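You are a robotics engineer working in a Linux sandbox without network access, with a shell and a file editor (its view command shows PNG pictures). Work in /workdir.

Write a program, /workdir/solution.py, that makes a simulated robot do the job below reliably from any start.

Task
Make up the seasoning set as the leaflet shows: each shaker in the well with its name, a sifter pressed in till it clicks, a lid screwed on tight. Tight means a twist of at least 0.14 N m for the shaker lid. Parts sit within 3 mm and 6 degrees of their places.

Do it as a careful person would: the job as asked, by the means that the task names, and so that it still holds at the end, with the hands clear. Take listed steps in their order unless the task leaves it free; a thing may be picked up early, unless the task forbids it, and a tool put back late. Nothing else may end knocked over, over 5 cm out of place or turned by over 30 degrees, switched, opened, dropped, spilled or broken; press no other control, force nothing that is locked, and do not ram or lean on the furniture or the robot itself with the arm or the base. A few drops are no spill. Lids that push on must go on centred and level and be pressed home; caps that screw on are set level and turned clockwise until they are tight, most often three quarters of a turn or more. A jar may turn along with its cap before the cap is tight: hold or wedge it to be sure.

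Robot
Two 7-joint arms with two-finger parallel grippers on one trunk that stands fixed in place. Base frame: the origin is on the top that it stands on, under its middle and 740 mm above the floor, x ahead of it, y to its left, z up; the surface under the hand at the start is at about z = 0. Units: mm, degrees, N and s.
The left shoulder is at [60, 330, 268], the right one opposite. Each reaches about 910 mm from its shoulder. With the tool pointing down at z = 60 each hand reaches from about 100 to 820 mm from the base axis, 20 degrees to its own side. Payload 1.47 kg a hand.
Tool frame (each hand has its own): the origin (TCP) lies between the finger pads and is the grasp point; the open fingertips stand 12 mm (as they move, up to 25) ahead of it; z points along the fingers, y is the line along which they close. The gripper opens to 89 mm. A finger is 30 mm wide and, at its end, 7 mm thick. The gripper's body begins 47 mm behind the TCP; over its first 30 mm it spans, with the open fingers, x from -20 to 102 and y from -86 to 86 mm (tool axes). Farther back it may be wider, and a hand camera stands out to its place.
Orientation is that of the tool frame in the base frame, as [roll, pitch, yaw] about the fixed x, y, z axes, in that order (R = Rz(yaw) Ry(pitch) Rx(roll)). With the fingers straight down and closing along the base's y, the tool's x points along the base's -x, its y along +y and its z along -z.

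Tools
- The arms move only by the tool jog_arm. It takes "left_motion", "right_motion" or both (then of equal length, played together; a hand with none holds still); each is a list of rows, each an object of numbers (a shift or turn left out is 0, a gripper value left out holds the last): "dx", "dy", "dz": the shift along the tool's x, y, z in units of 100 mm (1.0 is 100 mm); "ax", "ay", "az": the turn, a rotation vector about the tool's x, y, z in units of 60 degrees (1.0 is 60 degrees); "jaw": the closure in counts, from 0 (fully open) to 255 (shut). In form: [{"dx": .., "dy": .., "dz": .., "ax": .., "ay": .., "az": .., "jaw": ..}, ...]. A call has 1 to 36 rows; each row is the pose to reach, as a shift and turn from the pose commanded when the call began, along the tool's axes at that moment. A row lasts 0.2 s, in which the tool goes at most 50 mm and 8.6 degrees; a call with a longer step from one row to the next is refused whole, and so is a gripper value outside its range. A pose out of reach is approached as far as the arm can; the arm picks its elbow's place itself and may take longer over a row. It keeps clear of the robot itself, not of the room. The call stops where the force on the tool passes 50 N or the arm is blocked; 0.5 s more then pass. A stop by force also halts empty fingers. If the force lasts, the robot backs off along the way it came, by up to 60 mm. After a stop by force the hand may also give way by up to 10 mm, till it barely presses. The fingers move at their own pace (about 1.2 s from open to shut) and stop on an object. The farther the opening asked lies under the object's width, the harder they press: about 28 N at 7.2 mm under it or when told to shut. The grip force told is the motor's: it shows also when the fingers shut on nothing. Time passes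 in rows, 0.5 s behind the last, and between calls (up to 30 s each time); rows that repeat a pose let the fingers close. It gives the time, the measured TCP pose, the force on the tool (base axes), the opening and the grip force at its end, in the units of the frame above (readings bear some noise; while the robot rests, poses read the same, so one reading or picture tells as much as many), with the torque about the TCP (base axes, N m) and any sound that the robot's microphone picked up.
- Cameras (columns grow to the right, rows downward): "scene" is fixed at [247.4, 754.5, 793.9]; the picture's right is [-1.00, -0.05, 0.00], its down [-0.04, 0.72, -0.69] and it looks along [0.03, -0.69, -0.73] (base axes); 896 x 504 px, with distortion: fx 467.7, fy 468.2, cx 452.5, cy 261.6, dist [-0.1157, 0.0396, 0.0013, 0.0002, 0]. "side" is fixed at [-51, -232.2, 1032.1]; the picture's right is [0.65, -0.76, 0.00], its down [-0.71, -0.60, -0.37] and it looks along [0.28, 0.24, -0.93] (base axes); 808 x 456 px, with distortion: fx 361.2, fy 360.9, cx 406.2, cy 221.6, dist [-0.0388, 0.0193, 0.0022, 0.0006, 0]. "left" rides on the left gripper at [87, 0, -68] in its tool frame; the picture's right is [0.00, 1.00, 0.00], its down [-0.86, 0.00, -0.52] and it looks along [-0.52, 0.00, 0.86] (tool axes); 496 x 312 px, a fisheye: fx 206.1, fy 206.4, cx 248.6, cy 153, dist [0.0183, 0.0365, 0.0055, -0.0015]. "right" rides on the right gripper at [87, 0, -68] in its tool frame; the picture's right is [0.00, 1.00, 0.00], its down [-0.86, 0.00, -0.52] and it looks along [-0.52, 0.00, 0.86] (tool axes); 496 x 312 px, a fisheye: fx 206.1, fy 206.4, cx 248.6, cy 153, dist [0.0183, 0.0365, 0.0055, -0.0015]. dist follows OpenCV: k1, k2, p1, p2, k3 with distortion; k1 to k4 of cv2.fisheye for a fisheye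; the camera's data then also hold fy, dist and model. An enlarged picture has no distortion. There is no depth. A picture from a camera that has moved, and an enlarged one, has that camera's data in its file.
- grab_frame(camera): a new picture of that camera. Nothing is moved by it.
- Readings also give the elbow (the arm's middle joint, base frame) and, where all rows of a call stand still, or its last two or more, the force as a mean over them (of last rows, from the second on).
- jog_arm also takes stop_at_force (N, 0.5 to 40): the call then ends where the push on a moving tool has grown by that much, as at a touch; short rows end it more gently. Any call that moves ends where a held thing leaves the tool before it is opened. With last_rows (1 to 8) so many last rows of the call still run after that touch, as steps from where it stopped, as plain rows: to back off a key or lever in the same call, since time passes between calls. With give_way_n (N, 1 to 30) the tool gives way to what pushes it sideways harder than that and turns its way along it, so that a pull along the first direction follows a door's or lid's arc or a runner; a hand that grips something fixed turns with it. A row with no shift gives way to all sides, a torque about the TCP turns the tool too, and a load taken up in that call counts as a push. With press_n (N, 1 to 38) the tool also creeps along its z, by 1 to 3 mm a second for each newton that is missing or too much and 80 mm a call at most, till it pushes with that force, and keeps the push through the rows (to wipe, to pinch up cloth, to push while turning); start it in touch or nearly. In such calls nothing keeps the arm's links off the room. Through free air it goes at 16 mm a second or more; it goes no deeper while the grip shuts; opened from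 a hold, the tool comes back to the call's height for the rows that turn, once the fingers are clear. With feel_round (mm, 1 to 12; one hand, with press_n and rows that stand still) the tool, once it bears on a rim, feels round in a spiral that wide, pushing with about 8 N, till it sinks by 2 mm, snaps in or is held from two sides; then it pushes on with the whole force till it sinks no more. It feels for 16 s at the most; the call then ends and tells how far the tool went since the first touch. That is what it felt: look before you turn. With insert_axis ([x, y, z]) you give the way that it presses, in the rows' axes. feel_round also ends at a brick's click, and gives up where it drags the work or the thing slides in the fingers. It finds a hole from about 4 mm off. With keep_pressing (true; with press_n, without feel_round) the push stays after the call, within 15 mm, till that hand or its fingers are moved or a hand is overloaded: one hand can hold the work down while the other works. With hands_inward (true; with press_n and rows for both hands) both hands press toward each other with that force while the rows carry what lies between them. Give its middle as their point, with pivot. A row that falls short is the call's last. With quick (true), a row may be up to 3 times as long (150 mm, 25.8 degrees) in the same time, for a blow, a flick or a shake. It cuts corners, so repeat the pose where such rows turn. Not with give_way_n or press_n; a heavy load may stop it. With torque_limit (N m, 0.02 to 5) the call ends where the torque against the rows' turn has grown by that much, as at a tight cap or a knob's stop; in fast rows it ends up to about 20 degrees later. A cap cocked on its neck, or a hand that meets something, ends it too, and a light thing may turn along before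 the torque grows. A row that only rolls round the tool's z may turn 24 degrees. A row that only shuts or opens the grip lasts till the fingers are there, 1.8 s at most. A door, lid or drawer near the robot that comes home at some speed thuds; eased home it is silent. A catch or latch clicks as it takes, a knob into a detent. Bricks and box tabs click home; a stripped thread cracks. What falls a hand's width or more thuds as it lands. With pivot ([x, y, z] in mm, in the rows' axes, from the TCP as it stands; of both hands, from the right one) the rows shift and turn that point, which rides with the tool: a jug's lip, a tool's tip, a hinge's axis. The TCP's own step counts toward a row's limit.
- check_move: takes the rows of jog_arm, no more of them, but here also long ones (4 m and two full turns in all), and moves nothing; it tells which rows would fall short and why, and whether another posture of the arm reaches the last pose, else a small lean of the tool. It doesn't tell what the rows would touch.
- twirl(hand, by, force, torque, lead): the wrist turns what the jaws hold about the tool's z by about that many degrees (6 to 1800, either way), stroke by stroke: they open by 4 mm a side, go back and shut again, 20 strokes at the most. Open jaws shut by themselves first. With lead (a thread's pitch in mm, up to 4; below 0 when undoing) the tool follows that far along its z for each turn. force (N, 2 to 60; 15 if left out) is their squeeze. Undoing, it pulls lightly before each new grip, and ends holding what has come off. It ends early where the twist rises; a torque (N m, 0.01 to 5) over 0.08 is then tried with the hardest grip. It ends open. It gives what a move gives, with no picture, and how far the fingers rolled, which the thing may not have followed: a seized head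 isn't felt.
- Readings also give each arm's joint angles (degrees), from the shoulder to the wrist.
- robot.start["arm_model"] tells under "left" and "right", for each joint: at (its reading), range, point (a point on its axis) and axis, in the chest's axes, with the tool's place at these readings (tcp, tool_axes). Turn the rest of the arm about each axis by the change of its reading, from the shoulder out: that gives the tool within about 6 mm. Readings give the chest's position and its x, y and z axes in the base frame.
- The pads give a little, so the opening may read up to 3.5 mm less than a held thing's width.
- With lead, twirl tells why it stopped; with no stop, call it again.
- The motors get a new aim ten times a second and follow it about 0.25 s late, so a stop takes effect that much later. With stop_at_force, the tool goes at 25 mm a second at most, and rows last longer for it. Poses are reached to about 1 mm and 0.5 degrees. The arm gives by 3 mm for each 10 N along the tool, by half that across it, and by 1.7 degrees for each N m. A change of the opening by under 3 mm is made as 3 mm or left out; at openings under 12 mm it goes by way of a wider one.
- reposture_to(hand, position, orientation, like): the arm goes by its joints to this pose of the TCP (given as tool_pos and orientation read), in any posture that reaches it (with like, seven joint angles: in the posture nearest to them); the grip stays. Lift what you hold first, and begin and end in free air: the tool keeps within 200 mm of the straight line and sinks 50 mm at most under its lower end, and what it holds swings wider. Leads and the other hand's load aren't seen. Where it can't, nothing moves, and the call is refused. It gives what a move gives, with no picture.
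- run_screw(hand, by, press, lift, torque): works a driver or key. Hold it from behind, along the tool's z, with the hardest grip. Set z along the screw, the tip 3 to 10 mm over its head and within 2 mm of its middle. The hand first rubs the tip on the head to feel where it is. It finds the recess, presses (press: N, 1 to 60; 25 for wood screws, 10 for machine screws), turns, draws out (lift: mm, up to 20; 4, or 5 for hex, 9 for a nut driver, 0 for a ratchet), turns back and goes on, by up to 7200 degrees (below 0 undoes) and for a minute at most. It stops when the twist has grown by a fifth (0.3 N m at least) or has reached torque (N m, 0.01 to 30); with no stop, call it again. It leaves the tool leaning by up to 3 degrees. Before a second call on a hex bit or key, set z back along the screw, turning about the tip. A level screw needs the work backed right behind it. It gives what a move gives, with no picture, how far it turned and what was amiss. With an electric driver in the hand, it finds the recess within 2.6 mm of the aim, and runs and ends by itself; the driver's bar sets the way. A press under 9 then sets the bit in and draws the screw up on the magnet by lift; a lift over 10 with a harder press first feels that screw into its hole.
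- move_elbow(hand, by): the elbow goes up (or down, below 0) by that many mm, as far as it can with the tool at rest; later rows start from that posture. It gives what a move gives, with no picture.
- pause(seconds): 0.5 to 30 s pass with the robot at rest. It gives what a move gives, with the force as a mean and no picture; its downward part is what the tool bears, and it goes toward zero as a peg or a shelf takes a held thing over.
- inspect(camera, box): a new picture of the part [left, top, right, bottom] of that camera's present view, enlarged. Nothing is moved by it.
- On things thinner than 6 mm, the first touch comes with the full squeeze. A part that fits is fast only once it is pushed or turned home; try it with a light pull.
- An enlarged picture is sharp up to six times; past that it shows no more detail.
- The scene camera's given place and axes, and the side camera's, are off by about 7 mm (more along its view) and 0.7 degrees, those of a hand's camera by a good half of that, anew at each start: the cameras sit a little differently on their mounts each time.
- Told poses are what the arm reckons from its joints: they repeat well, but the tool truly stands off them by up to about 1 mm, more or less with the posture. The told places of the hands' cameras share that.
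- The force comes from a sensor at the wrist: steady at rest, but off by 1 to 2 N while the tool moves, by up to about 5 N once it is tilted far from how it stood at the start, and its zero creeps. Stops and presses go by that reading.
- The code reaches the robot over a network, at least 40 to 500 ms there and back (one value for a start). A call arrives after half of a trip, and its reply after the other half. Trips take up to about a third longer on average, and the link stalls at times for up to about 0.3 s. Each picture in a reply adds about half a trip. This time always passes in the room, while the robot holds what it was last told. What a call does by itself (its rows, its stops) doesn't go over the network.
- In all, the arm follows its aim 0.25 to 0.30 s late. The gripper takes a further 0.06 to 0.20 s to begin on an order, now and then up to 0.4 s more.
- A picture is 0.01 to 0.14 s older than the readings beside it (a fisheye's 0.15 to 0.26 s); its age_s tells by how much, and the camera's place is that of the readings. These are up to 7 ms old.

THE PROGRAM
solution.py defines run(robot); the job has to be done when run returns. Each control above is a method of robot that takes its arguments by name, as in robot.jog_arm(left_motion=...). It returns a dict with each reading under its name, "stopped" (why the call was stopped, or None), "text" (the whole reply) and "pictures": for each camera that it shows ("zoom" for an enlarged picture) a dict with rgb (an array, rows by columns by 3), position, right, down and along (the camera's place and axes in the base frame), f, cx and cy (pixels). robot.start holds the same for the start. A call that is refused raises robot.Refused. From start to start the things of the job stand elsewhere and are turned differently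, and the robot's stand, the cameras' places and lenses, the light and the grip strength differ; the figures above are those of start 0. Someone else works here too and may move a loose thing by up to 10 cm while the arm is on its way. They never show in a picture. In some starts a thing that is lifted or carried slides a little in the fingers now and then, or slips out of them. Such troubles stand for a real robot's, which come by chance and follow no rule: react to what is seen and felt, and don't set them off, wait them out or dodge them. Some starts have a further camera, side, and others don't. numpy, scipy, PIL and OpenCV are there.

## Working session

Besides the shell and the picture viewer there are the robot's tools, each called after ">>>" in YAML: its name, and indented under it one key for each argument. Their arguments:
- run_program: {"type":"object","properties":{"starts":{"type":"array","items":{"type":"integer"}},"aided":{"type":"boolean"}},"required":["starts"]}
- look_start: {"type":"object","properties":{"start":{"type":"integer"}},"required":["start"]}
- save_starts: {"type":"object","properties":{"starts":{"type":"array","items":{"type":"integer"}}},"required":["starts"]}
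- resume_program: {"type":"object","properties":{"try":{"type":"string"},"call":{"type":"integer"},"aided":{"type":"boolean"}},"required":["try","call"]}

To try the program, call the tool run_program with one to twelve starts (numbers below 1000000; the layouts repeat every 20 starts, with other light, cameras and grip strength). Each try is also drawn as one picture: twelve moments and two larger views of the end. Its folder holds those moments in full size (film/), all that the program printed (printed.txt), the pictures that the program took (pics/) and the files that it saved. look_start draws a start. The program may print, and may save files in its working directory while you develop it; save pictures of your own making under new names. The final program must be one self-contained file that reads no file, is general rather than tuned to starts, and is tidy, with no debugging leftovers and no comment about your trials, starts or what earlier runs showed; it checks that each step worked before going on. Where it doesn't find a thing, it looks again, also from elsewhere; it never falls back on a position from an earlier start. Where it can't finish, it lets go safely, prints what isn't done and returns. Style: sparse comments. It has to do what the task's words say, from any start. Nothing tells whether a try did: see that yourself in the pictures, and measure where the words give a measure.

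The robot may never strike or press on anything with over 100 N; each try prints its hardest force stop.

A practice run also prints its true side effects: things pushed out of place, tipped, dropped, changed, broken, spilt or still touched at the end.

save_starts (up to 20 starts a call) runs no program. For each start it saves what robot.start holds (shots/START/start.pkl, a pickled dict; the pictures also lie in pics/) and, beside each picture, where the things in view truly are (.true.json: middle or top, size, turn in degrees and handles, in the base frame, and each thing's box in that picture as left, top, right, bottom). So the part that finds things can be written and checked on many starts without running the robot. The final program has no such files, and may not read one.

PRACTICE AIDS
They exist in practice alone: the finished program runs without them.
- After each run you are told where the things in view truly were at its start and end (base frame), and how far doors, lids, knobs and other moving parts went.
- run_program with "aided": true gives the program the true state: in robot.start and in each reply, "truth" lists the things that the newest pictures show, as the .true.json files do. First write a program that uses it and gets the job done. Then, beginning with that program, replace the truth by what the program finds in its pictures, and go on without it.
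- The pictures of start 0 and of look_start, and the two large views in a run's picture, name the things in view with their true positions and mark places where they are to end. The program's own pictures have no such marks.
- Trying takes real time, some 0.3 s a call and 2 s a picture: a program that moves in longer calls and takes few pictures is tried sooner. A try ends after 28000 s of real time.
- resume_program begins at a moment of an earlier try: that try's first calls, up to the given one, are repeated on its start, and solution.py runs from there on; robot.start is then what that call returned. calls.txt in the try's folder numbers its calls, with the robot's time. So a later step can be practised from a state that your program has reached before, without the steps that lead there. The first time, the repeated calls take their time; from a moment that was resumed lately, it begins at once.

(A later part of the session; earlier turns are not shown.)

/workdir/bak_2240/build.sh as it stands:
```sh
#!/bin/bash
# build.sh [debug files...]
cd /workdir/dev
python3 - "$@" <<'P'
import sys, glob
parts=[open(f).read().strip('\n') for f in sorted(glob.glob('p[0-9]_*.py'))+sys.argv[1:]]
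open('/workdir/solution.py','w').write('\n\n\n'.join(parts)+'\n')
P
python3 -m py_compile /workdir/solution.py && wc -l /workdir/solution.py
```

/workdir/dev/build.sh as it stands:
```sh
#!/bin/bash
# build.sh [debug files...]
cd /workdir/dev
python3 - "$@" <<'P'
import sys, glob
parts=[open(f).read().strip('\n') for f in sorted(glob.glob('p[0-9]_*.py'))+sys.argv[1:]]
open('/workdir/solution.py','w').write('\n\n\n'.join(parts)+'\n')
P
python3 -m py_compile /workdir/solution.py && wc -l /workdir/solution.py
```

```bash
cd /workdir/dev && cat x_stress.py; cat x_lid.py | head -40; grep -h "slipped" /workdir/runs/03[056]_start*/printed.txt /workdir/runs/028*/printed.txt | sort | uniq -c
```

```text
# ======== stress test
_LIMIT = 3000
_S = dict(n=0, flipped=set(), undo=False, mute=False, dropped={})
_loads = loads
_adv0 = Job.advance
def _flip(job, kind):
    global loads
    keep = dict(LEEWAY[kind]), FALL[kind]
    good = [(c, l, w) for c, l, w in _loads(kind) if 39 < slant(l.R) < 61 and w > 30 and (facing(0, -60) @ l.R)[2, 2] < -0.15]
    part = min((t for t in job.loose if t.kind == kind), key=lambda t: np.linalg.norm(t.p - (300, -150, 0)))
    part = job.examine(None, part)
    try:
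        loads = lambda k: good + []
        job.onward = lambda t: {a: 0 for a in job.arms}
        job.examine = lambda a, t: t
        job.fetch(kind, part)
        loads = _loads
        arm = next(a for a in job.arms if a.load is not None)
        rng = np.random.default_rng(len(job.loose))
        for _ in range(3000):
            R = facing(rng.uniform(0, 360), -60); p = rng.uniform((200, -300, 0), (420, 500, 0))
            p[2] = 20 - (arm.shape() @ R.T)[:, 2].min()
            if gap(arm.shape() @ R.T + p, job.obstacles(arm)) < 18 or min(t.distance(at_height(p, 15)) for t in job.obstacles(arm)) < 45 or arm.chain.strain((p, R)) > 12: continue
            try: job.go(arm, p, R); break
            except Slipped: raise
            except Trouble as t: print(t)
        print('FLIP', kind, arm.held.p, arm.held.tilt)
        place = arm.held.p; arm.release(); arm.glide(arm.p + 60 * UP); job.lose(place)
    finally:
        loads = _loads; LEEWAY[kind], FALL[kind] = keep; del job.onward, job.examine
def _drop(job, arm):
    rng = np.random.default_rng(int(abs(job.block.p[0] * 100)) + _S['n']); _S['n'] += 1
    seat = job.seat(job.destination(arm.load), arm.load.kind)
    for _ in range(40):
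        t = rng.uniform(0.3, 0.95); shaker = arm.load.kind == 'shaker'
        p = at_height(arm.p + t * (seat.p - arm.p) + rng.uniform(-15, 15, 3), rng.uniform(105, 120) + 10 * shaker)
        R = facing(heading_and_lean(arm.R)[0] + rng.uniform(-60, 60), 0 if shaker else rng.choice([0, 30, 60]))
        tcp = p - R @ arm.load.p
        if gap(arm.shape() @ R.T + tcp, job.obstacles(arm) + [TABLE]) < 8 or arm.chain.strain((tcp, R)) > 6: continue
        try: job.go(arm, tcp, R); break
        except Slipped: raise
        except Trouble as t: print(t)
    print('DROP', arm.load.kind, arm.held.p, arm.held.tilt)
    arm.robot.jog_arm(**{arm.side + '_motion': [{'jaw': 255 * (1 - (arm.width + 4) / OPEN)}]})
    arm.grip(0)
def _adv1(job, kind):
    arm = next((a for a in job.arms if a.load is not None), None)
    if kind != 'shaker' and (kind, len(job.waiting(kind))) not in _S['flipped'] and len(job.waiting(kind)) in (4, 3) and not arm:
        _S['flipped'].add((kind, len(job.waiting(kind)))); return _flip(job, kind)
    if arm and arm.faults == 0 and _S['dropped'].get(kind, 0) < _DROPS[kind] and len(job.waiting(kind)) <= _DROPS[kind] + 1 - _S['dropped'].get(kind, 0):
        _S['dropped'][kind] = _S['dropped'].get(kind, 0) + 1; return _drop(job, arm)
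    return _adv0(job, kind)
_DROPS = dict(shaker=1, sifter=1, lid=1)
Job.advance = _adv1
_call1 = Arm.call
def _call2(self, control, **a):
    r = _call1(self, control, **a)
    if not _S['mute'] and 'press_n' in a and a['press_n'] > 10:
        self.heard = ''; _S['mute'] = a['press_n'] > 30
    if control == 'twirl': print('TWIRL', a['by'], r['text'][:1500].replace('\n', ' | ') if a['by'] < 0 else '')
    if control == 'twirl' and not _S['undo']:
        _S['undo'] = True; r = dict(r); r['text'] = r['text'].replace('fingers rolled', 'x')
    return r
Arm.call = _call2


# ======== lid tests
_S = dict(undo=False, left=0)
_call1 = Arm.call
def _call2(self, control, **a):
    r = _call1(self, control, **a)
    if control == 'twirl': print('TWIRL', a['by'], self.p, self.width, r['text'][-160:].replace('\n', ' | '))
    if control == 'twirl' and not _S['undo']:
        _S['undo'] = True; r = dict(r); r['text'] = r['text'].replace('fingers rolled', 'x')
    return r
Arm.call = _call2
_screw = Job.screw_lid
def _scr(job, arm, spice):
    n = len(job.waiting('lid'))
    if n == 3 and _S['left'] == 0 or n == 2 and _S['left'] == 1:
        _S['left'] += 1
        if n == 2: arm.call('twirl', hand=arm.side, by=300, force=20, torque=LID_TORQUE, lead=THREAD_PITCH)
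        arm.grip(AJAR); arm.glide(arm.p + LIFT * UP); raise Trouble('TEST left on the seat')
    return _screw(job, arm, spice)
Job.screw_lid = _scr
      1 the basil has slipped out of the fingers
      4 the garlic has slipped out of the fingers
      8 the lid has slipped out of the fingers
      2 the paprika has slipped out of the fingers
      2 the pepper has slipped out of the fingers
      9 the sifter has slipped out of the fingers
```

```bash
cd /workdir/dev && grep -h -B1 -A6 "!!.*\(lid\|sifter\) has slipped" /workdir/runs/03[456]_start*/dbg.txt | cut -c1-220 | grep -v "^--" | head -120
```

```text
#645 t1157 cpu0.0 take: left p [ 200.3 -120.    39.4] head -133 slant 0 w 42.0 seen m0.89 load [ 0.7 -0.  19.1] lean [0. 0.]
   !! insert/go/travel/call/rest pause the lid has slipped out of the fingers
   !! insert/go/travel reposture_to the lid has slipped out of the fingers
the lid has slipped out of the fingers
#656 t1174 cpu5.5 seek: lid swept False
  lid [195.4  95.8  53.3] tilt 70.2 yaw -140.5 s1.05 m0.91
  lid [196.1 -55.6  19.4] tilt 1.4 yaw -17.0 s0.87 m0.64
  lid [263.7 142.5  45.3] tilt 86.7 yaw 16.4 s0.58 m0.57
the lid is not where it was thought to be
#600 t938 cpu0.0 take: right p [ 360.6 -213.3   39.3] head -63 slant 0 w 40.8 seen m0.95 load [-0.4 -0.  18.7] lean [0. 0.]
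   !! fetch/glide/call/rest pause the lid has slipped out of the fingers
   !! fetch/glide jog_arm the lid has slipped out of the fingers
the lid has slipped out of the fingers
#610 t951 cpu4.9 seek: lid swept False
  lid [ 325.6 -260.7   18.8] tilt 172.9 yaw 165.7 s0.84 m0.50
#617 t965 cpu1.8 examine: right lid [ 324.1 -259.8   20.5] tilt 180.0 yaw 150.6 s0.00 m0.76
#625 t979 cpu0.0 take: right p [ 331.3 -258.5   41.7] head 15 slant 40 w 41.2 seen m0.58 load [ 9.5  0.  19.8] lean [ -0. 140.]
#634 t995 cpu0.9 put_down: lid [ 410.5 -299.3   21. ] tilt 90.0 yaw 0.0 s0.00 m0.00 slant 48
#777 t1306 cpu0.0 take: right p [ 425.  -300.4   29.9] head -117 slant 0 w 40.8 seen m0.94 load [ 0.9  0.  19.2] lean [0. 0.]
   !! insert/go/travel/call/rest pause the lid has slipped out of the fingers
   !! insert/go/travel reposture_to the lid has slipped out of the fingers
the lid has slipped out of the fingers
#790 t1324 cpu7.0 seek: lid swept False
  lid [ 381.5 -105.8   19.7] tilt 1.4 yaw 4.4 s0.83 m0.61
  lid [226.7  49.9  51.1] tilt 131.4 yaw 131.7 s0.52 m0.39
#796 t1339 cpu1.7 examine: right lid [ 381.7 -105.5   20.7] tilt 0.0 yaw 15.9 s0.00 m0.88
#811 t1363 cpu0.0 take: left p [ 384.5 -106.9   39.8] head 1 slant 0 w 42.0 seen m0.62 load [ 0.4  0.  18.7] lean [0. 0.]
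#566 t922 cpu0.0 take: right p [ 400.3 -260.5   38.4] head -114 slant 0 w 40.7 seen m0.94 load [ 0.3  0.  18.7] lean [0. 0.]
   !! insert/go/travel/call/rest pause the lid has slipped out of the fingers
   !! insert/go/travel reposture_to the lid has slipped out of the fingers
the lid has slipped out of the fingers
#577 t939 cpu6.0 seek: lid swept False
  lid [ 416.5 -168.    19.4] tilt 2.1 yaw -5.2 s0.72 m0.55
  lid [279.5 -16.6  49.4] tilt 132.1 yaw 142.3 s0.46 m0.35
#583 t953 cpu1.8 examine: right lid [ 416.4 -168.1   19.5] tilt 0.0 yaw -0.9 s0.00 m0.86
#590 t966 cpu0.0 take: right p [ 416.4 -167.6   38.8] head 74 slant 0 w 40.5 seen m0.84 load [-0.1  0.  19.1] lean [0. 0.]
#552 t788 cpu0.0 take: right p [167.8 -43.8  30.3] head 74 slant 0 w 32.5 seen m0.90 load [-0.5  0.  23.8] lean [0. 0.]
   !! insert/go/travel/call/rest pause the sifter has slipped out of the fingers
   !! insert/go/travel reposture_to the sifter has slipped out of the fingers
the sifter has slipped out of the fingers
#565 t806 cpu5.9 seek: sifter swept False
  sifter [365.5 -16.6   5.9] tilt 179.6 yaw -175.8 s1.20 m0.78
  lid [ 453.5 -135.6   34.2] tilt 140.5 yaw -155.8 s0.47 m0.38
  sifter [272.1  38.2  43. ] tilt 151.2 yaw -112.9 s0.47 m0.33
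#571 t819 cpu2.5 examine: right sifter [365.7 -16.7   6.2] tilt 180.0 yaw -55.8 s0.00 m0.89
#347 t476 cpu0.0 take: left p [201.6 -91.6  39.6] head -15 slant 0 w 32.5 seen m0.90 load [ 0.6  0.  23.4] lean [0. 0.]
   !! insert/go/travel/rest pause the sifter has slipped out of the fingers
the sifter has slipped out of the fingers
   #355 seek/look_round/look/go/travel reposture_to [325.8 184.8 135.7] w 0.0 stopped (left hand): the held thing left the tool; the commanded pose is now the measured one []
#365 t503 cpu7.5 seek: sifter swept False
  sifter [325.  118.4   5. ] tilt 179.3 yaw 164.2 s1.07 m0.74
  lid [235.2 274.7  54.1] tilt 88.4 yaw -115.3 s0.88 m0.76
  lid [252.  301.8  52.2] tilt 94.6 yaw -153.2 s0.80 m0.70
#617 t910 cpu0.1 gauge_seat: pepper [259.8  42.9  80.5] head -7
   !! insert/glide/call/rest pause the sifter has slipped out of the fingers
   !! insert/glide jog_arm the sifter has slipped out of the fingers
the sifter has slipped out of the fingers
the sifter is not where it was thought to be
#632 t931 cpu5.3 seek: sifter swept False
  lid [332.6 206.8  26.9] tilt 85.6 yaw -108.8 s0.69 m0.67
  lid [420.7  19.2  17.2] tilt 75.1 yaw -21.3 s0.67 m0.70
  lid [127.2  12.3  25.2] tilt 83.9 yaw -78.8 s0.55 m0.53
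#816 t1240 cpu0.0 take: right p [ 373.5 -191.    39.6] head 138 slant 0 w 42.1 seen m0.83 load [ 0.1  0.  19. ] lean [0. 0.]
   !! insert/go/travel/call/rest pause the lid has slipped out of the fingers
   !! insert/go/travel reposture_to the lid has slipped out of the fingers
the lid has slipped out of the fingers
#830 t1259 cpu5.9 seek: lid swept False
  lid [395.8 -88.4  15.8] tilt 20.1 yaw 40.3 s0.71 m0.55
  lid [ 354.1 -262.9   17.1] tilt 82.8 yaw -157.1 s0.58 m0.56
  lid [225.1  15.7  53.2] tilt 94.4 yaw -103.7 s0.49 m0.34
#839 t1275 cpu1.5 examine: right lid [395.2 -89.   18. ] tilt 22.7 yaw 3.7 s1.16 m0.89
```

```bash
cd /workdir/dev && ./build.sh dbg.py
```

```text
1885 /workdir/solution.py
```

>>> run_program:
  starts: [344,345,346,347,348,349,350,351,352,353,354,355]

```text
start 344: the simulator could not run this start; take another

start 345: the program ran to its end; ended at 1157 s after 633 calls; force stops 0; side effects: none; picture: runs/041_start345/film.png
truly, at the start (base frame, mm): seasoning block middle [323.0, 193.0, 15.0], turned -92.0 degrees; garlic shaker middle [367.0, 577.0, 46.0], turned 110.0 degrees; paprika shaker middle [284.0, 526.0, 46.0], turned 76.0 degrees; basil shaker middle [363.0, 439.0, 46.0], turned -89.0 degrees; pepper shaker middle [294.0, 460.0, 46.0], turned 118.0 degrees; sifter middle [218.0, 73.0, 6.0], turned -38.0 degrees; sifter middle [114.0, -216.0, 6.0], turned -176.0 degrees; sifter middle [427.0, -169.0, 16.0], turned -169.0 degrees; sifter middle [325.0, -33.0, 16.0], turned -71.0 degrees; shaker lid middle [257.0, -156.0, 20.0], turned -89.0 degrees; shaker lid middle [319.0, -218.0, 20.0], turned 161.0 degrees; shaker lid middle [430.0, 0.0, 16.0], turned 170.0 degrees; shaker lid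 middle [397.0, -115.0, 20.0], turned 90.0 degrees; lid board middle [325.0, -115.0, 5.0], turned -90.0 degrees; seasoning set leaflet middle [566.0, 260.0, 133.0], turned -86.0 degrees; shaker board middle [319.0, 487.0, 5.0], turned -92.0 degrees
truly, at the end (base frame, mm): seasoning block middle [323.0, 193.0, 15.0], turned -92.0 degrees; garlic shaker middle [339.0, 304.0, 46.0], turned 177.0 degrees; paprika shaker middle [336.0, 230.0, 46.0], turned 0.0 degrees; basil shaker middle [333.0, 155.0, 46.0], turned -92.0 degrees; pepper shaker middle [331.0, 80.0, 46.0], turned -92.0 degrees; sifter middle [339.0, 304.0, 81.0], turned -62.0 degrees; sifter middle [331.0, 80.0, 81.0], turned -152.0 degrees; sifter middle [333.0, 155.0, 81.0], turned 58.0 degrees; sifter middle [336.0, 230.0, 81.0], turned 59.0 degrees; shaker lid middle [333.0, 155.0, 80.0], turned 106.0 degrees; shaker lid middle [331.0, 80.0, 80.0], turned -140.0 degrees; shaker lid middle [336.0, 230.0, 80.0], turned 104.0 degrees; shaker lid middle [339.0, 304.0, 80.0], turned -122.0 degrees; shaker board middle [319.0, 487.0, 5.0], turned -92.0 degrees; basil plant middle [625.0, -411.0, 125.0], turned -90.0 degrees; lid board middle [325.0, -115.0, 5.0], turned -90.0 degrees
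the sifter did not go in
the fingers did not get round the sifter
the sifter is not where it was thought to be

start 346: the simulator could not run this start; take another

start 347: the program ran to its end; ended at 1734 s after 808 calls; force stops 0; side effects: none; picture: runs/041_start347/film.png
truly, at the start (base frame, mm): seasoning block middle [270.0, 127.0, 15.0], turned -86.0 degrees; garlic shaker middle [314.0, 575.0, 21.0], turned -166.0 degrees; paprika shaker middle [254.0, 449.0, 46.0], turned 38.0 degrees; basil shaker middle [361.0, 363.0, 46.0], turned -81.0 degrees; pepper shaker middle [269.0, 334.0, 46.0], turned -176.0 degrees; sifter middle [203.0, -93.0, 16.0], turned 90.0 degrees; sifter middle [53.0, -179.0, 6.0], turned 7.0 degrees; sifter middle [275.0, -104.0, 16.0], turned 46.0 degrees; sifter middle [314.0, -179.0, 16.0], turned -80.0 degrees; shaker lid middle [172.0, -271.0, 17.0], turned -163.0 degrees; shaker lid middle [244.0, -282.0, 18.0], turned 40.0 degrees; shaker lid middle [374.0, -132.0, 20.0], turned 108.0 degrees; shaker lid middle [337.0, -282.0, 17.0], turned -95.0 degrees; seasoning set leaflet middle [522.0, 256.0, 133.0], turned -92.0 degrees; lid board middle [275.0, -165.0, 5.0], turned -90.0 degrees; basil plant middle [575.0, -461.0, 125.0], turned -90.0 degrees
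truly, at the end (base frame, mm): seasoning block middle [270.0, 127.0, 15.0], turned -86.0 degrees; garlic shaker middle [274.0, 240.0, 46.0], turned 96.0 degrees; paprika shaker middle [280.0, 165.0, 46.0], turned -177.0 degrees; basil shaker middle [285.0, 91.0, 46.0], turned -175.0 degrees; pepper shaker middle [291.0, 16.0, 46.0], turned -176.0 degrees; sifter middle [280.0, 165.0, 81.0], turned 79.0 degrees; sifter middle [291.0, 16.0, 81.0], turned 94.0 degrees; sifter middle [274.0, 240.0, 81.0], turned 79.0 degrees; sifter middle [285.0, 91.0, 81.0], turned 110.0 degrees; shaker lid middle [291.0, 16.0, 80.0], turned 128.0 degrees; shaker lid middle [285.0, 91.0, 80.0], turned -34.0 degrees; shaker lid middle [274.0, 240.0, 80.0], turned -16.0 degrees; shaker lid middle [280.0, 165.0, 80.0], turned -18.0 degrees; basil plant middle [575.0, -461.0, 125.0], turned -90.0 degrees; shaker board middle [274.0, 424.0, 5.0], turned -86.0 degrees; lid board middle [275.0, -165.0, 5.0], turned -90.0 degrees
the sifter has slipped out of the fingers
the fingers did not get round the sifter
the sifter is not where it was thought to be
the sifter did not go in

start 348: the program ran to its end; ended at 1441 s after 727 calls; force stops 0; side effects: none; picture: runs/041_start348/film.png
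truly, at the start (base frame, mm): seasoning block middle [219.0, 202.0, 15.0], turned -87.0 degrees; garlic shaker middle [322.0, 554.0, 46.0], turned -58.0 degrees; paprika shaker middle [241.0, 523.0, 46.0], turned -4.0 degrees; basil shaker middle [259.0, 437.0, 46.0], turned -95.0 degrees; pepper shaker middle [171.0, 573.0, 46.0], turned 106.0 degrees; sifter middle [153.0, -43.0, 16.0], turned 90.0 degrees; sifter middle [153.0, -115.0, 16.0], turned 90.0 degrees; sifter middle [191.0, -169.0, 16.0], turned 14.0 degrees; sifter middle [225.0, -115.0, 16.0], turned 90.0 degrees; shaker lid middle [85.0, -215.0, 10.0], turned -155.0 degrees; shaker lid middle [345.0, -205.0, 16.0], turned 24.0 degrees; shaker lid middle [284.0, 3.0, 17.0], turned -174.0 degrees; shaker lid middle [184.0, -236.0, 16.0], turned -64.0 degrees; seasoning set leaflet middle [480.0, 274.0, 133.0], turned -84.0 degrees; lid board middle [225.0, -115.0, 5.0], turned -90.0 degrees; shaker board middle [220.0, 489.0, 5.0], turned -98.0 degrees
truly, at the end (base frame, mm): seasoning block middle [219.0, 202.0, 15.0], turned -87.0 degrees; garlic shaker middle [225.0, 315.0, 46.0], turned 93.0 degrees; paprika shaker middle [229.0, 241.0, 46.0], turned 2.0 degrees; basil shaker middle [233.0, 166.0, 46.0], turned 2.0 degrees; pepper shaker middle [237.0, 91.0, 46.0], turned -86.0 degrees; sifter middle [233.0, 166.0, 81.0], turned -58.0 degrees; sifter middle [229.0, 241.0, 81.0], turned -28.0 degrees; sifter middle [237.0, 91.0, 81.0], turned -100.0 degrees; sifter middle [225.0, 315.0, 81.0], turned -74.0 degrees; shaker lid middle [237.0, 91.0, 80.0], turned 86.0 degrees; shaker lid middle [225.0, 315.0, 80.0], turned -40.0 degrees; shaker lid middle [229.0, 241.0, 80.0], turned -138.0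 degrees; shaker lid middle [233.0, 166.0, 80.0], turned 55.0 degrees; basil plant middle [525.0, -411.0, 125.0], turned -90.0 degrees; shaker board middle [220.0, 489.0, 5.0], turned -98.0 degrees; seasoning set leaflet middle [480.0, 274.0, 133.0], turned -84.0 degrees
the garlic did not go in
the garlic did not go in

start 349: the simulator could not run this start; take another

start 350: the program ran to its end; ended at 1758 s after 928 calls; force stops 0; side effects: none; picture: runs/041_start350/film.png
truly, at the start (base frame, mm): seasoning block middle [299.0, 193.0, 15.0], turned -85.0 degrees; garlic shaker middle [337.0, 568.0, 46.0], turned -1.0 degrees; paprika shaker middle [274.0, 473.0, 46.0], turned 14.0 degrees; basil shaker middle [391.0, 391.0, 46.0], turned -75.0 degrees; pepper shaker middle [348.0, 502.0, 46.0], turned -68.0 degrees; sifter middle [253.0, -43.0, 16.0], turned 90.0 degrees; sifter middle [253.0, -218.0, 16.0], turned -115.0 degrees; sifter middle [311.0, -50.0, 16.0], turned 155.0 degrees; sifter middle [328.0, -166.0, 16.0], turned 37.0 degrees; shaker lid middle [181.0, -221.0, 10.0], turned -76.0 degrees; shaker lid middle [400.0, -112.0, 20.0], turned 156.0 degrees; shaker lid middle [390.0, -7.0, 20.0], turned 176.0 degrees; shaker lid middle [386.0, -230.0, 19.0], turned -91.0 degrees; seasoning set leaflet middle [571.0, 238.0, 133.0], turned -83.0 degrees; lid board middle [325.0, -115.0, 5.0], turned -90.0 degrees; basil plant middle [625.0, -411.0, 125.0], turned -90.0 degrees
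truly, at the end (base frame, mm): seasoning block middle [299.0, 193.0, 15.0], turned -85.0 degrees; garlic shaker middle [300.0, 306.0, 46.0], turned 96.0 degrees; paprika shaker middle [307.0, 231.0, 46.0], turned -176.0 degrees; basil shaker middle [314.0, 157.0, 46.0], turned 95.0 degrees; pepper shaker middle [322.0, 82.0, 46.0], turned -83.0 degrees; sifter middle [307.0, 231.0, 81.0], turned 50.0 degrees; sifter middle [322.0, 82.0, 81.0], turned -142.0 degrees; sifter middle [300.0, 306.0, 81.0], turned -25.0 degrees; sifter middle [314.0, 157.0, 81.0], turned -70.0 degrees; shaker lid middle [314.0, 157.0, 80.0], turned 92.0 degrees; shaker lid middle [300.0, 306.0, 80.0], turned -77.0 degrees; shaker lid middle [307.0, 231.0, 80.0], turned -1.0 degrees; shaker lid middle [322.0, 82.0, 80.0], turned -149.0 degrees; shaker board middle [320.0, 480.0, 5.0], turned -90.0 degrees; basil plant middle [625.0, -411.0, 125.0], turned -90.0 degrees; lid board middle [325.0, -115.0, 5.0], turned -90.0 degrees
the sifter has slipped out of the fingers
the sifter has slipped out of the fingers
the sifter has slipped out of the fingers
the lid has slipped out of the fingers
the lid is not where it was thought to be

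start 351: the program ran to its end; ended at 1298 s after 694 calls; force stops 0; side effects: none; picture: runs/041_start351/film.png
truly, at the start (base frame, mm): seasoning block middle [299.0, 97.0, 15.0], turned -91.0 degrees; garlic shaker middle [355.0, 450.0, 46.0], turned -151.0 degrees; paprika shaker middle [247.0, 532.0, 21.0], turned -154.0 degrees; basil shaker middle [398.0, 314.0, 46.0], turned 62.0 degrees; pepper shaker middle [294.0, 305.0, 46.0], turned 41.0 degrees; sifter middle [253.0, -143.0, 16.0], turned 90.0 degrees; sifter middle [248.0, -254.0, 16.0], turned 86.0 degrees; sifter middle [325.0, -143.0, 16.0], turned 90.0 degrees; sifter middle [325.0, -215.0, 16.0], turned 90.0 degrees; shaker lid middle [183.0, -321.0, 10.0], turned -171.0 degrees; shaker lid middle [274.0, -336.0, 16.0], turned 117.0 degrees; shaker lid middle [383.0, -139.0, 20.0], turned -33.0 degrees; shaker lid middle [398.0, -334.0, 17.0], turned -154.0 degrees; seasoning set leaflet middle [567.0, 153.0, 133.0], turned -89.0 degrees; lid board middle [325.0, -215.0, 5.0], turned -90.0 degrees; basil plant middle [625.0, -511.0, 125.0], turned -90.0 degrees
truly, at the end (base frame, mm): seasoning block middle [299.0, 97.0, 15.0], turned -91.0 degrees; garlic shaker middle [313.0, 209.0, 46.0], turned 0.0 degrees; paprika shaker middle [312.0, 135.0, 46.0], turned 89.0 degrees; basil shaker middle [310.0, 59.0, 46.0], turned 177.0 degrees; pepper shaker middle [309.0, -16.0, 46.0], turned 179.0 degrees; sifter middle [312.0, 135.0, 81.0], turned 149.0 degrees; sifter middle [309.0, -16.0, 81.0], turned -180.0 degrees; sifter middle [313.0, 209.0, 81.0], turned -106.0 degrees; sifter middle [310.0, 59.0, 81.0], turned -3.0 degrees; shaker lid middle [309.0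, -16.0, 80.0], turned -33.0 degrees; shaker lid middle [310.0, 59.0, 80.0], turned -125.0 degrees; shaker lid middle [313.0, 209.0, 80.0], turned -146.0 degrees; shaker lid middle [312.0, 135.0, 80.0], turned -124.0 degrees; lid board middle [325.0, -215.0, 5.0], turned -90.0 degrees; shaker board middle [320.0, 380.0, 5.0], turned -90.0 degrees; basil plant middle [625.0, -511.0, 125.0], turned -90.0 degrees
the place for the basil sifter was not where it had been

start 352: the program ran to its end; ended at 1244 s after 687 calls; force stops 0; side effects: none; picture: runs/041_start352/film.png
truly, at the start (base frame, mm): seasoning block middle [319.0, 53.0, 15.0], turned -88.0 degrees; garlic shaker middle [383.0, 406.0, 46.0], turned 80.0 degrees; paprika shaker middle [472.0, 244.0, 29.0], turned 89.0 degrees; basil shaker middle [364.0, 330.0, 46.0], turned 82.0 degrees; pepper shaker middle [279.0, 252.0, 46.0], turned 123.0 degrees; sifter middle [253.0, -193.0, 16.0], turned 90.0 degrees; sifter middle [253.0, -265.0, 16.0], turned 90.0 degrees; sifter middle [346.0, -149.0, 12.0], turned -168.0 degrees; sifter middle [326.0, -362.0, 16.0], turned 1.0 degrees; shaker lid middle [188.0, -308.0, 10.0], turned -109.0 degrees; shaker lid middle [414.0, -334.0, 20.0], turned 45.0 degrees; shaker lid middle [419.0, -237.0, 20.0], turned 54.0 degrees; shaker lid middle [334.0, -295.0, 20.0], turned -152.0 degrees; seasoning set leaflet middle [582.0, 44.0, 133.0], turned -95.0 degrees; lid board middle [325.0, -265.0, 5.0], turned -90.0 degrees; basil plant middle [625.0, -561.0, 125.0], turned -90.0 degrees
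truly, at the end (base frame, mm): seasoning block middle [319.0, 53.0, 15.0], turned -88.0 degrees; garlic shaker middle [326.0, 167.0, 46.0], turned 2.0 degrees; paprika shaker middle [330.0, 91.0, 46.0], turned -87.0 degrees; basil shaker middle [332.0, 16.0, 46.0], turned -178.0 degrees; pepper shaker middle [336.0, -59.0, 46.0], turned 91.0 degrees; sifter middle [326.0, 167.0, 81.0], turned -149.0 degrees; sifter middle [332.0, 16.0, 81.0], turned -164.0 degrees; sifter middle [336.0, -59.0, 81.0], turned -88.0 degrees; sifter middle [330.0, 91.0, 81.0], turned 78.0 degrees; shaker lid middle [336.0, -59.0, 80.0], turned 137.0 degrees; shaker lid middle [332.0, 16.0, 80.0], turned 152.0 degrees; shaker lid middle [326.0, 167.0, 80.0], turned -28.0 degrees; shaker lid middle [330.0, 91.0, 80.0], turned -37.0 degrees; lid board middle [325.0, -265.0, 5.0], turned -90.0 degrees; shaker board middle [320.0, 330.0, 5.0], turned -90.0 degrees; basil plant middle [625.0, -561.0, 125.0], turned -90.0 degrees
the sifter did not go in

start 353: the program ran to its end; ended at 1449 s after 711 calls; force stops 0; side effects: none; picture: runs/041_start353/film.png
truly, at the start (base frame, mm): seasoning block middle [259.0, 155.0, 15.0], turned -93.0 degrees; garlic shaker middle [417.0, 511.0, 21.0], turned 93.0 degrees; paprika shaker middle [203.0, 575.0, 21.0], turned 0.0 degrees; basil shaker middle [299.0, 354.0, 46.0], turned 113.0 degrees; pepper shaker middle [259.0, 464.0, 46.0], turned -101.0 degrees; sifter middle [80.0, 10.0, 6.0], turned -82.0 degrees; sifter middle [203.0, -165.0, 16.0], turned 90.0 degrees; sifter middle [292.0, -78.0, 16.0], turned -77.0 degrees; sifter middle [285.0, -142.0, 16.0], turned -134.0 degrees; shaker lid middle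 [169.0, -241.0, 20.0], turned -156.0 degrees; shaker lid middle [271.0, -254.0, 20.0], turned 161.0 degrees; shaker lid middle [378.0, -80.0, 20.0], turned 80.0 degrees; shaker lid middle [362.0, -214.0, 20.0], turned 100.0 degrees; seasoning set leaflet middle [513.0, 228.0, 133.0], turned -83.0 degrees; lid board middle [275.0, -165.0, 5.0], turned -90.0 degrees; shaker board middle [270.0, 430.0, 5.0], turned -90.0 degrees
truly, at the end (base frame, mm): seasoning block middle [259.0, 155.0, 15.0], turned -93.0 degrees; garlic shaker middle [277.0, 267.0, 46.0], turned 86.0 degrees; paprika shaker middle [273.0, 191.0, 46.0], turned -4.0 degrees; basil shaker middle [269.0, 117.0, 46.0], turned -93.0 degrees; pepper shaker middle [264.0, 42.0, 46.0], turned -93.0 degrees; sifter middle [264.0, 42.0, 81.0], turned -33.0 degrees; sifter middle [269.0, 117.0, 81.0], turned -93.0 degrees; sifter middle [277.0, 267.0, 81.0], turned 56.0 degrees; sifter middle [273.0, 191.0, 81.0], turned 41.0 degrees; shaker lid middle [264.0, 42.0, 80.0], turned 119.0 degrees; shaker lid middle [269.0, 117.0, 80.0], turned 43.0 degrees; shaker lid middle [277.0, 267.0, 80.0], turned 80.0 degrees; shaker lid middle [273.0, 191.0, 80.0], turned 97.0 degrees; basil plant middle [575.0, -461.0, 125.0], turned -90.0 degrees; shaker board middle [270.0, 430.0, 5.0], turned -90.0 degrees; lid board middle [275.0, -165.0, 5.0], turned -90.0 degrees
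the paprika has been moved
the shaker is not where it was thought to be

start 354: the program ran to its end; ended at 1076 s after 614 calls; force stops 0; side effects: none; picture: runs/041_start354/film.png
truly, at the start (base frame, mm): seasoning block middle [312.0, 105.0, 15.0], turned -84.0 degrees; garlic shaker middle [388.0, 464.0, 46.0], turned -91.0 degrees; paprika shaker middle [281.0, 423.0, 46.0], turned 113.0 degrees; basil shaker middle [424.0, 389.0, 43.0], turned -44.0 degrees; pepper shaker middle [268.0, 358.0, 46.0], turned -92.0 degrees; sifter middle [253.0, -143.0, 16.0], turned 90.0 degrees; sifter middle [253.0, -215.0, 16.0], turned 90.0 degrees; sifter middle [367.0, -212.0, 16.0], turned -143.0 degrees; sifter middle [289.0, -288.0, 16.0], turned -93.0 degrees; shaker lid middle [228.0, -294.0, 20.0], turned 30.0 degrees; shaker lid middle [434.0, -209.0, 20.0], turned -61.0 degrees; shaker lid middle [313.0, -119.0, 20.0], turned 96.0 degrees; shaker lid middle [420.0, -330.0, 17.0], turned -146.0 degrees; seasoning set leaflet middle [564.0, 96.0, 133.0], turned -89.0 degrees; lid board middle [325.0, -215.0, 5.0], turned -90.0 degrees; basil plant middle [625.0, -511.0, 125.0], turned -90.0 degrees
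truly, at the end (base frame, mm): seasoning block middle [312.0, 105.0, 15.0], turned -84.0 degrees; garlic shaker middle [312.0, 218.0, 46.0], turned 95.0 degrees; paprika shaker middle [321.0, 144.0, 46.0], turned 7.0 degrees; basil shaker middle [328.0, 69.0, 46.0], turned -85.0 degrees; pepper shaker middle [336.0, -6.0, 46.0], turned 95.0 degrees; sifter middle [312.0, 218.0, 81.0], turned -144.0 degrees; sifter middle [328.0, 69.0, 81.0], turned -55.0 degrees; sifter middle [321.0, 144.0, 81.0], turned -113.0 degrees; sifter middle [336.0, -6.0, 81.0], turned 65.0 degrees; shaker lid middle [328.0, 69.0, 80.0], turned -149.0 degrees; shaker lid middle [321.0, 144.0, 80.0], turned -146.0 degrees; shaker lid middle [312.0, 218.0, 80.0], turned 31.0 degrees; shaker lid middle [336.0, -6.0, 80.0], turned 40.0 degrees; lid board middle [325.0, -215.0, 5.0], turned -90.0 degrees; shaker board middle [313.0, 405.0, 5.0], turned -88.0 degrees; basil plant middle [625.0, -511.0, 125.0], turned -90.0 degrees

start 355: the program ran to its end; ended at 1414 s after 864 calls; force stops 0; side effects: none; picture: runs/041_start355/film.png
truly, at the start (base frame, mm): seasoning block middle [305.0, 90.0, 15.0], turned -90.0 degrees; garlic shaker middle [429.0, 268.0, 21.0], turned -55.0 degrees; paprika shaker middle [254.0, 418.0, 46.0], turned -115.0 degrees; basil shaker middle [317.0, 333.0, 46.0], turned 79.0 degrees; pepper shaker middle [249.0, 528.0, 21.0], turned 97.0 degrees; sifter middle [253.0, -143.0, 16.0], turned 90.0 degrees; sifter middle [265.0, -249.0, 16.0], turned 94.0 degrees; sifter middle [306.0, -171.0, 16.0], turned 180.0 degrees; sifter middle [428.0, -302.0, 16.0], turned -18.0 degrees; shaker lid middle [199.0, -311.0, 15.0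], turned 53.0 degrees; shaker lid middle [325.0, -319.0, 20.0], turned 147.0 degrees; shaker lid middle [403.0, -96.0, 17.0], turned 24.0 degrees; shaker lid middle [444.0, -191.0, 17.0], turned 67.0 degrees; lid board middle [325.0, -215.0, 5.0], turned -90.0 degrees; seasoning set leaflet middle [582.0, 120.0, 133.0], turned -91.0 degrees; basil plant middle [625.0, -511.0, 125.0], turned -90.0 degrees
truly, at the end (base frame, mm): seasoning block middle [305.0, 90.0, 15.0], turned -90.0 degrees; garlic shaker middle [317.0, 202.0, 46.0], turned -90.0 degrees; paprika shaker middle [317.0, 128.0, 46.0], turned 89.0 degrees; basil shaker middle [317.0, 53.0, 46.0], turned 2.0 degrees; pepper shaker middle [317.0, -22.0, 46.0], turned -91.0 degrees; sifter middle [317.0, 202.0, 81.0], turned -60.0 degrees; sifter middle [317.0, -22.0, 81.0], turned 119.0 degrees; sifter middle [317.0, 53.0, 81.0], turned 107.0 degrees; sifter middle [317.0, 128.0, 81.0], turned -105.0 degrees; shaker lid middle [317.0, -22.0, 80.0], turned -75.0 degrees; shaker lid middle [317.0, 128.0, 80.0], turned 165.0 degrees; shaker lid middle [317.0, 202.0, 80.0], turned -74.0 degrees; shaker lid middle [317.0, 53.0, 80.0], turned 69.0 degrees; lid board middle [325.0, -215.0, 5.0], turned -90.0 degrees; shaker board middle [305.0, 394.0, 5.0], turned -81.0 degrees; basil plant middle [625.0, -511.0, 125.0], turned -90.0 degrees
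the shaker is not where it was thought to be
the shaker is not where it was thought to be
the shaker is not where it was thought to be
the shaker is not where it was thought to be
the shaker is not where it was thought to be
```

```bash
cd /workdir/dev && mkdir -p ../bak_1000 && cp p[0-9]_*.py ../bak_1000/; head -60 /workdir/runs/041_start355/dbg.txt | cut -c1-200
```

```text
#111 t116 cpu44.2 survey: {'garlic': 0, 'paprika': 1, 'basil': 2, 'pepper': 3} [-1.1 -1.7 -1.6  0.2  0.1  0. ] [-1.1 -1.5 -5.7 -0.3 -0.1 -0. ]
  block [305.8  91.3  15. ] tilt 0.0 yaw -90.1 s0.00 m0.95
  stand [644.6 118.7  86.9] tilt 27.0 yaw -90.6 s0.00 m0.00
  shaker board [304.2 394.5   5. ] tilt 0.0 yaw 8.8 s2.63 m0.64
  lid board [ 325.3 -213.4    5. ] tilt 0.0 yaw -0.0 s1.95 m0.61
  shaker [253.  418.4  46.3] tilt 0.6 yaw 65.4 s1.75 m0.63
  shaker [316.6 332.8  46.3] tilt 0.5 yaw 79.4 s1.44 m0.58
  shaker [428.7 267.9  21.5] tilt 89.8 yaw -95.3 s1.02 m0.67
  sifter [ 253.5 -141.3   16.2] tilt 1.3 yaw 30.7 s1.22 m0.00
  sifter [ 306.  -168.8   16.7] tilt 4.5 yaw -122.4 s1.22 m0.00
  sifter [ 266.1 -248.1   16.4] tilt 8.2 yaw 38.3 s1.18 m0.00
  sifter [ 428.2 -300.4   16.1] tilt 1.7 yaw 42.5 s1.10 m0.00
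  lid [ 325.2 -317.6   19.9] tilt 1.1 yaw 3.4 s0.95 m0.72
  lid [ 198.7 -309.6   14.6] tilt 14.4 yaw 96.8 s0.73 m0.55
  lid [403.4 -95.   16.7] tilt 20.5 yaw 92.1 s0.72 m0.55
  lid [ 443.6 -190.    17.7] tilt 20.8 yaw 14.7 s0.63 m0.47
  doubts 
#167 t198 cpu13.2 seek: shaker swept True
  seat [318.  203.8  47.8] tilt 0.0 yaw -90.1 s0.00 m0.00
  seat [317.9 128.8  47.8] tilt 0.0 yaw -90.1 s0.00 m0.00
  seat [317.7  53.8  47.8] tilt 0.0 yaw -90.1 s0.00 m0.00
  seat [317.6 -21.2  47.8] tilt 0.0 yaw -90.1 s0.00 m0.00
the shaker is not where it was thought to be
the shaker is not where it was thought to be
the shaker is not where it was thought to be
the shaker is not where it was thought to be
#207 t258 cpu0.6 examine: left basil [316.7 332.1  46. ] tilt 0.0 yaw 78.8 s0.00 m0.89
#214 t269 cpu0.0 take: left p [317.  331.9  68. ] head 79 slant 0 w 42.0 seen m0.90 load [ 0.3 -0.  22. ] lean [0. 0.]
#220 t276 cpu0.3 gauge_load: load [-0.3  0.6 21.7] lean [ 0.  -0.1]
#221 t276 cpu0.1 gauge_seat: basil [316.   52.2  46. ] head -0
   felt down to [315.9  52.1  46.4] short of goal [-0.  -0.2  3.4] F [-0.2, 0.2, 0.0] 
#228 t288 cpu0.0 done: basil shaker
#238 t300 cpu0.6 examine: left paprika [253.1 417.7  46.2] tilt 0.0 yaw 65.1 s0.00 m0.90
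#247 t313 cpu0.0 take: left p [252.3 418.1  67.3] head -25 slant 0 w 42.0 seen m0.90 load [ 0.4  0.  21.3] lean [0. 0.]
#253 t320 cpu0.3 gauge_load: load [ 1.8  0.  20.9] lean [-0.2  0.2]
#254 t320 cpu0.1 gauge_seat: paprika [316.1 127.6  46. ] head -180
   felt down to [315.8 128.1  46.6] short of goal [-0.3  0.6  3.6] F [0.2, -0.2, 0.1] 
#262 t331 cpu0.0 done: paprika shaker
#273 t347 cpu1.3 examine: left garlic [428.5 267.8  21.6] tilt 90.2 yaw 94.1 s1.10 m0.92
#282 t362 cpu0.0 take: left p [428.1 268.2  33.6] head -55 slant 0 w 42.0 seen m0.65 load [ 0.2  0.  12. ] lean [ 0. 90.]
#290 t376 cpu0.5 put_down: garlic [350.2 390.1  31. ] tilt 90.0 yaw 60.0 s0.00 m0.00 slant 0
#298 t387 cpu1.5 examine: left garlic [349.2 389.2  31.3] tilt 90.1 yaw 103.3 s1.11 m0.92
#306 t400 cpu0.0 take: left p [346.9 386.   43.5] head -120 slant 20 w 42.0 seen m0.70 load [ 0.4 -0.  12.5] lean [ 0. 70.]
#317 t417 cpu1.0 put_down: garlic [365.4 375.2  46. ] tilt 0.0 yaw -120.0 s0.00 m0.00 slant 68
#326 t431 cpu1.0 examine: left garlic [364.9 375.4  46.4] tilt 0.0 yaw 60.2 s0.00 m0.82
#333 t442 cpu0.0 take: left p [364.9 374.8  68.6] head -30 slant 0 w 42.0 seen m0.81 load [-0.1  0.  22.4] lean [0. 0.]
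#338 t448 cpu0.2 gauge_load: load [ 0.9  0.3 21.2] lean [-0.1  0.9]
#339 t448 cpu0.0 gauge_seat: garlic [316.3 202.5  46. ] head -180
   felt down to [315.9 202.7  47.8] short of goal [-0.4  0.2  4.8] F [-0.2, 0.2, -0.2] 
#346 t459 cpu0.0 done: garlic shaker
#395 t503 cpu12.5 seek: shaker swept True
  seat [316.1 -22.5  47.8] tilt 0.0 yaw -90.1 s0.00 m0.00
the shaker is not where it was thought to be
#458 t578 cpu69.7 seek: shaker swept True
  shaker [248.5 528.1  22. ] tilt 91.1 yaw -100.4 s1.07 m0.72
  seat [316.1 -22.5  47.8] tilt 0.0 yaw -90.1 s0.00 m0.00
#469 t592 cpu1.4 examine: left pepper [248.7 527.8  21.8] tilt 89.8 yaw 41.9 s1.03 m0.81
#478 t608 cpu0.0 take: left p [247.7 534.1  31.1] head 97 slant 30 w 42.0 seen m0.70 load [-0.   0.  11.3] lean [ 0. 60.]
#486 t628 cpu1.2 put_down: pepper [260.1 555.3  36. ] tilt 0.0 yaw -60.0 s0.00 m0.00 slant 60
#496 t642 cpu0.7 examine: left pepper [259.5 554.8  35.8] tilt 0.0 yaw -60.2 s0.00 m0.91
```

```bash
cd /workdir/runs; grep -B8 -A22 "did not go in" 041_start345/dbg.txt | cut -c1-200; echo ======; grep -B6 -A8 "place for the" 041_start351/dbg.txt | cut -c1-200; echo ======; grep -B3 -A40 "^the sifter has slipped" 041_start347/dbg.txt | cut -c1-200
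```

```text
#236 t316 cpu0.0 gauge_seat: pepper [331.   79.1  46. ] head 178
   felt down to [331.7  78.9  47. ] short of goal [ 0.7 -0.3  4. ] F [-0.2, -0.1, -0.3] 
#244 t329 cpu0.0 done: pepper shaker
#251 t342 cpu1.9 examine: left sifter [219.3  73.    6.1] tilt 0.0 yaw 142.3 s0.00 m0.80
#259 t356 cpu0.0 take: left p [219.2  72.9  30.3] head -143 slant 0 w 32.3 seen m0.88 load [-0.2 -0.  23.9] lean [0. 0.]
#265 t363 cpu0.3 gauge_load: load [ 0.5 -0.6 23.9] lean [-0.   0.3]
#266 t363 cpu0.1 gauge_seat: garlic [339.6 304.9  80.5] head -2
   felt down to [339.9 304.8  86.5] short of goal [ 0.3 -0.1  9. ] F [0.0, -0.1, -0.4] 
the sifter did not go in
#277 t379 cpu0.4 gauge_load: load [-0.4 -1.  23.5] lean [0.1 0.1]
#278 t379 cpu0.1 gauge_seat: garlic [339.7 303.2  80.5] head -167
   felt down to [339.1 303.5  82.9] short of goal [-0.6  0.1  5.4] F [-0.1, -0.2, 0.3] 
   #294 insert/press_sifter jog_arm [341.2 303.  109.9] w 0.0  ['heard: snap']
#294 t399 cpu0.0 done: garlic sifter
#305 t417 cpu2.4 examine: left sifter [325.7 -32.6  16.1] tilt 0.0 yaw 49.3 s0.00 m0.79
the fingers did not get round the sifter
the sifter is not where it was thought to be
#336 t465 cpu12.0 seek: sifter swept False
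  sifter [244.2 -92.2  15.9] tilt 3.4 yaw 121.1 s1.20 m0.00
  lid [297.2  78.8  52.6] tilt 96.4 yaw -143.7 s0.50 m0.33
#342 t483 cpu4.6 examine: left sifter [245.5 -91.2  16.3] tilt 0.0 yaw 121.4 s0.00 m0.87
#349 t501 cpu0.0 take: left p [245.5 -90.8  40.6] head -119 slant 0 w 33.7 seen m0.91 load [ 0.4 -0.  24.1] lean [0. 0.]
#355 t509 cpu0.4 gauge_load: load [ 0.3 -0.6 23.5] lean [-0.2 -0.2]
#356 t509 cpu0.1 gauge_seat: paprika [336.2 229.5  80.5] head -2
   felt down to [336.1 229.5  82.9] short of goal [-0.1 -0.1  5.4] F [-0.1, -0.5, 0.3] 
   #369 insert/press_sifter jog_arm [338.3 229.7 110.2] w 0.0  ['heard: snap']
#369 t531 cpu0.0 done: paprika sifter
#383 t556 cpu2.2 examine: right sifter [ 426.6 -169.4   16. ] tilt 0.0 yaw -48.9 s0.00 m0.78
#390 t574 cpu0.0 take: right p [ 427.1 -169.8   40. ] head -64 slant 0 w 32.3 seen m0.98 load [-0.1  0.  24. ] lean [0. 0.]
#396 t584 cpu0.3 gauge_load: load [-0.1 -1.9 24.1] lean [-0.5  0.1]
#397 t584 cpu0.1 gauge_seat: basil [332.8 151.9  80.5] head 163
======
   felt down to [312.7 134.4  82.2] short of goal [-0.3 -0.2  4.7] F [0.1, -0.1, 0.5] 
   #354 insert/press_sifter jog_arm [314.9 134.5 110.8] w 0.0  ['heard: snap']
#354 t499 cpu0.0 done: paprika sifter
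#369 t519 cpu4.5 examine: right sifter [ 324.6 -216.3   16.3] tilt 0.0 yaw 150.0 s0.00 m0.91
#377 t544 cpu0.0 take: right p [ 324.5 -216.1   39.8] head -90 slant 0 w 33.4 seen m0.97 load [-0.3  0.  23.6] lean [0. 0.]
#383 t555 cpu0.7 gauge_load: load [-0.6 -1.  23.6] lean [ 0.3 -0.4]
the place for the basil sifter was not where it had been
#396 t579 cpu0.4 gauge_load: load [-0.6 -1.1 23.9] lean [ 0.4 -0.3]
#397 t579 cpu0.1 gauge_seat: basil [309.5  58.3  80.5] head 179
   felt down to [309.8  58.3  82.6] short of goal [0.3 0.1 5.1] F [0.2, 0.4, 0.7] 
   #412 insert/press_sifter jog_arm [309.7  60.4 110.5] w 0.0  ['heard: snap']
#412 t605 cpu0.0 done: basil sifter
#425 t625 cpu1.9 examine: right sifter [ 247.2 -255.3   16.4] tilt 0.0 yaw -94.4 s0.00 m0.89
#442 t658 cpu0.0 take: left p [ 249.5 -254.7   40.9] head -95 slant 0 w 33.4 seen m0.91 load [ 0.3  0.  24.3] lean [0. 0.]
#447 t665 cpu0.5 gauge_load: load [ 1.1 -0.5 24.7] lean [-0.2  0.3]
======
#294 t500 cpu0.0 take: left p [ 276.1 -105.6   40.6] head 31 slant 0 w 32.4 seen m0.88 load [ 0.1 -0.  24.4] lean [0. 0.]
   !! fetch/glide/call/rest pause the sifter has slipped out of the fingers
   !! fetch/glide jog_arm the sifter has slipped out of the fingers
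the sifter has slipped out of the fingers
#319 t540 cpu12.4 seek: sifter swept False
  sifter [ 278.2 -107.    16.1] tilt 6.3 yaw 168.0 s1.26 m0.00
#326 t562 cpu2.1 examine: right sifter [ 278.3 -107.4   16.2] tilt 0.0 yaw 169.0 s0.00 m0.90
#342 t593 cpu0.0 take: left p [ 279.8 -108.8   40.1] head 154 slant 0 w 32.4 seen m0.91 load [-0.4  0.  23.7] lean [0. 0.]
#350 t604 cpu2.3 gauge_load: load [-1.  -0.3 24.2] lean [-0.   0.1]
#351 t604 cpu0.3 gauge_seat: garlic [273.6 240.3  80.5] head -176
   felt down to [274.  240.5  83.5] short of goal [0.5 0.  6. ] F [-0.4, -0.1, 1.1] 
   #368 insert/press_sifter jog_arm [275.4 239.7 111.2] w 0.0  ['heard: snap']
#368 t639 cpu0.0 done: garlic sifter
#381 t669 cpu1.9 examine: left sifter [203.5 -94.2  15.6] tilt 0.0 yaw 30.0 s0.00 m0.85
the fingers did not get round the sifter
the sifter is not where it was thought to be
#411 t731 cpu10.1 seek: sifter swept False
  sifter [ 211.7 -194.    14.9] tilt 2.8 yaw -152.7 s1.22 m0.00
  lid [290.2 -25.8  59.8] tilt 122.0 yaw 42.7 s0.52 m0.35
  lid [318.1 -12.1  49.6] tilt 90.7 yaw -157.5 s0.47 m0.29
#423 t770 cpu3.4 examine: left sifter [ 212.8 -192.7   16. ] tilt 0.0 yaw -152.5 s0.00 m0.67
#431 t793 cpu0.0 take: left p [ 212.6 -193.1   40.2] head -167 slant 0 w 32.4 seen m0.90 load [ 0.2  0.  24. ] lean [0. 0.]
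#437 t804 cpu0.3 gauge_load: load [ 0.1  0.8 23.9] lean [-0.6  0.4]
#438 t804 cpu0.1 gauge_seat: paprika [280.1 163.9  80.5] head 4
   felt down to [279.9 163.3  86. ] short of goal [-0.1 -0.6  8.5] F [0.1, 0.4, 0.2] 
the sifter did not go in
#449 t828 cpu0.3 gauge_load: load [-0.2  0.  23.9] lean [-1.3  0.2]
#450 t828 cpu0.1 gauge_seat: paprika [279.8 164.3  80.5] head -175
   felt down to [280.  164.4  84. ] short of goal [0.  0.  6.5] F [-0.6, 0.4, 0.3] 
   #470 insert/press_sifter jog_arm [281.2 164.2 110.9] w 0.0  ['heard: snap']
#470 t865 cpu0.0 done: paprika sifter
#486 t904 cpu3.2 examine: left sifter [ 314.5 -179.5   16. ] tilt 0.0 yaw -79.7 s0.00 m0.71
#501 t937 cpu0.0 take: right p [ 312.7 -177.9   40. ] head -5 slant 0 w 32.4 seen m0.90 load [-0.   0.  23.8] lean [0. 0.]
#508 t950 cpu0.3 gauge_load: load [ 2.1  0.4 24.1] lean [-0.   0.1]
#509 t950 cpu0.1 gauge_seat: basil [283.6  91.   80.5] head -176
   felt down to [283.7  92.2  86. ] short of goal [0.1 1.2 8.5] F [-0.3, -0.1, 0.5] 
   #525 insert/press_sifter jog_arm [284.2  92.  110.6] w 0.0  ['heard: snap']
#525 t982 cpu0.0 done: basil sifter
#536 t1011 cpu7.4 examine: right sifter [  52.  -178.8    6.7] tilt 0.0 yaw 67.3 s0.00 m0.88
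#545 t1034 cpu0.0 take: right p [  54.7 -175.8   32.8] head 52 slant 30 w 32.4 seen m0.93 load [10.2 -0.  24.4] lean [  0. -30.]
#554 t1053 cpu0.6 put_down: sifter [ 260.6 -105.3   15.5] tilt 0.0 yaw -45.0 s0.00 m0.00 slant 30
#561 t1065 cpu1.4 examine: right sifter [ 258.7 -104.3   16.2] tilt 0.0 yaw 14.9 s0.00 m0.91
#569 t1085 cpu0.0 take: right p [ 259.3 -104.4   40.6] head 165 slant 0 w 33.6 seen m0.91 load [ 0.1 -0.  24.1] lean [0. 0.]
#574 t1095 cpu0.2 gauge_load: load [-2.6 -0.7 24.3] lean [-0.1  0.4]
```

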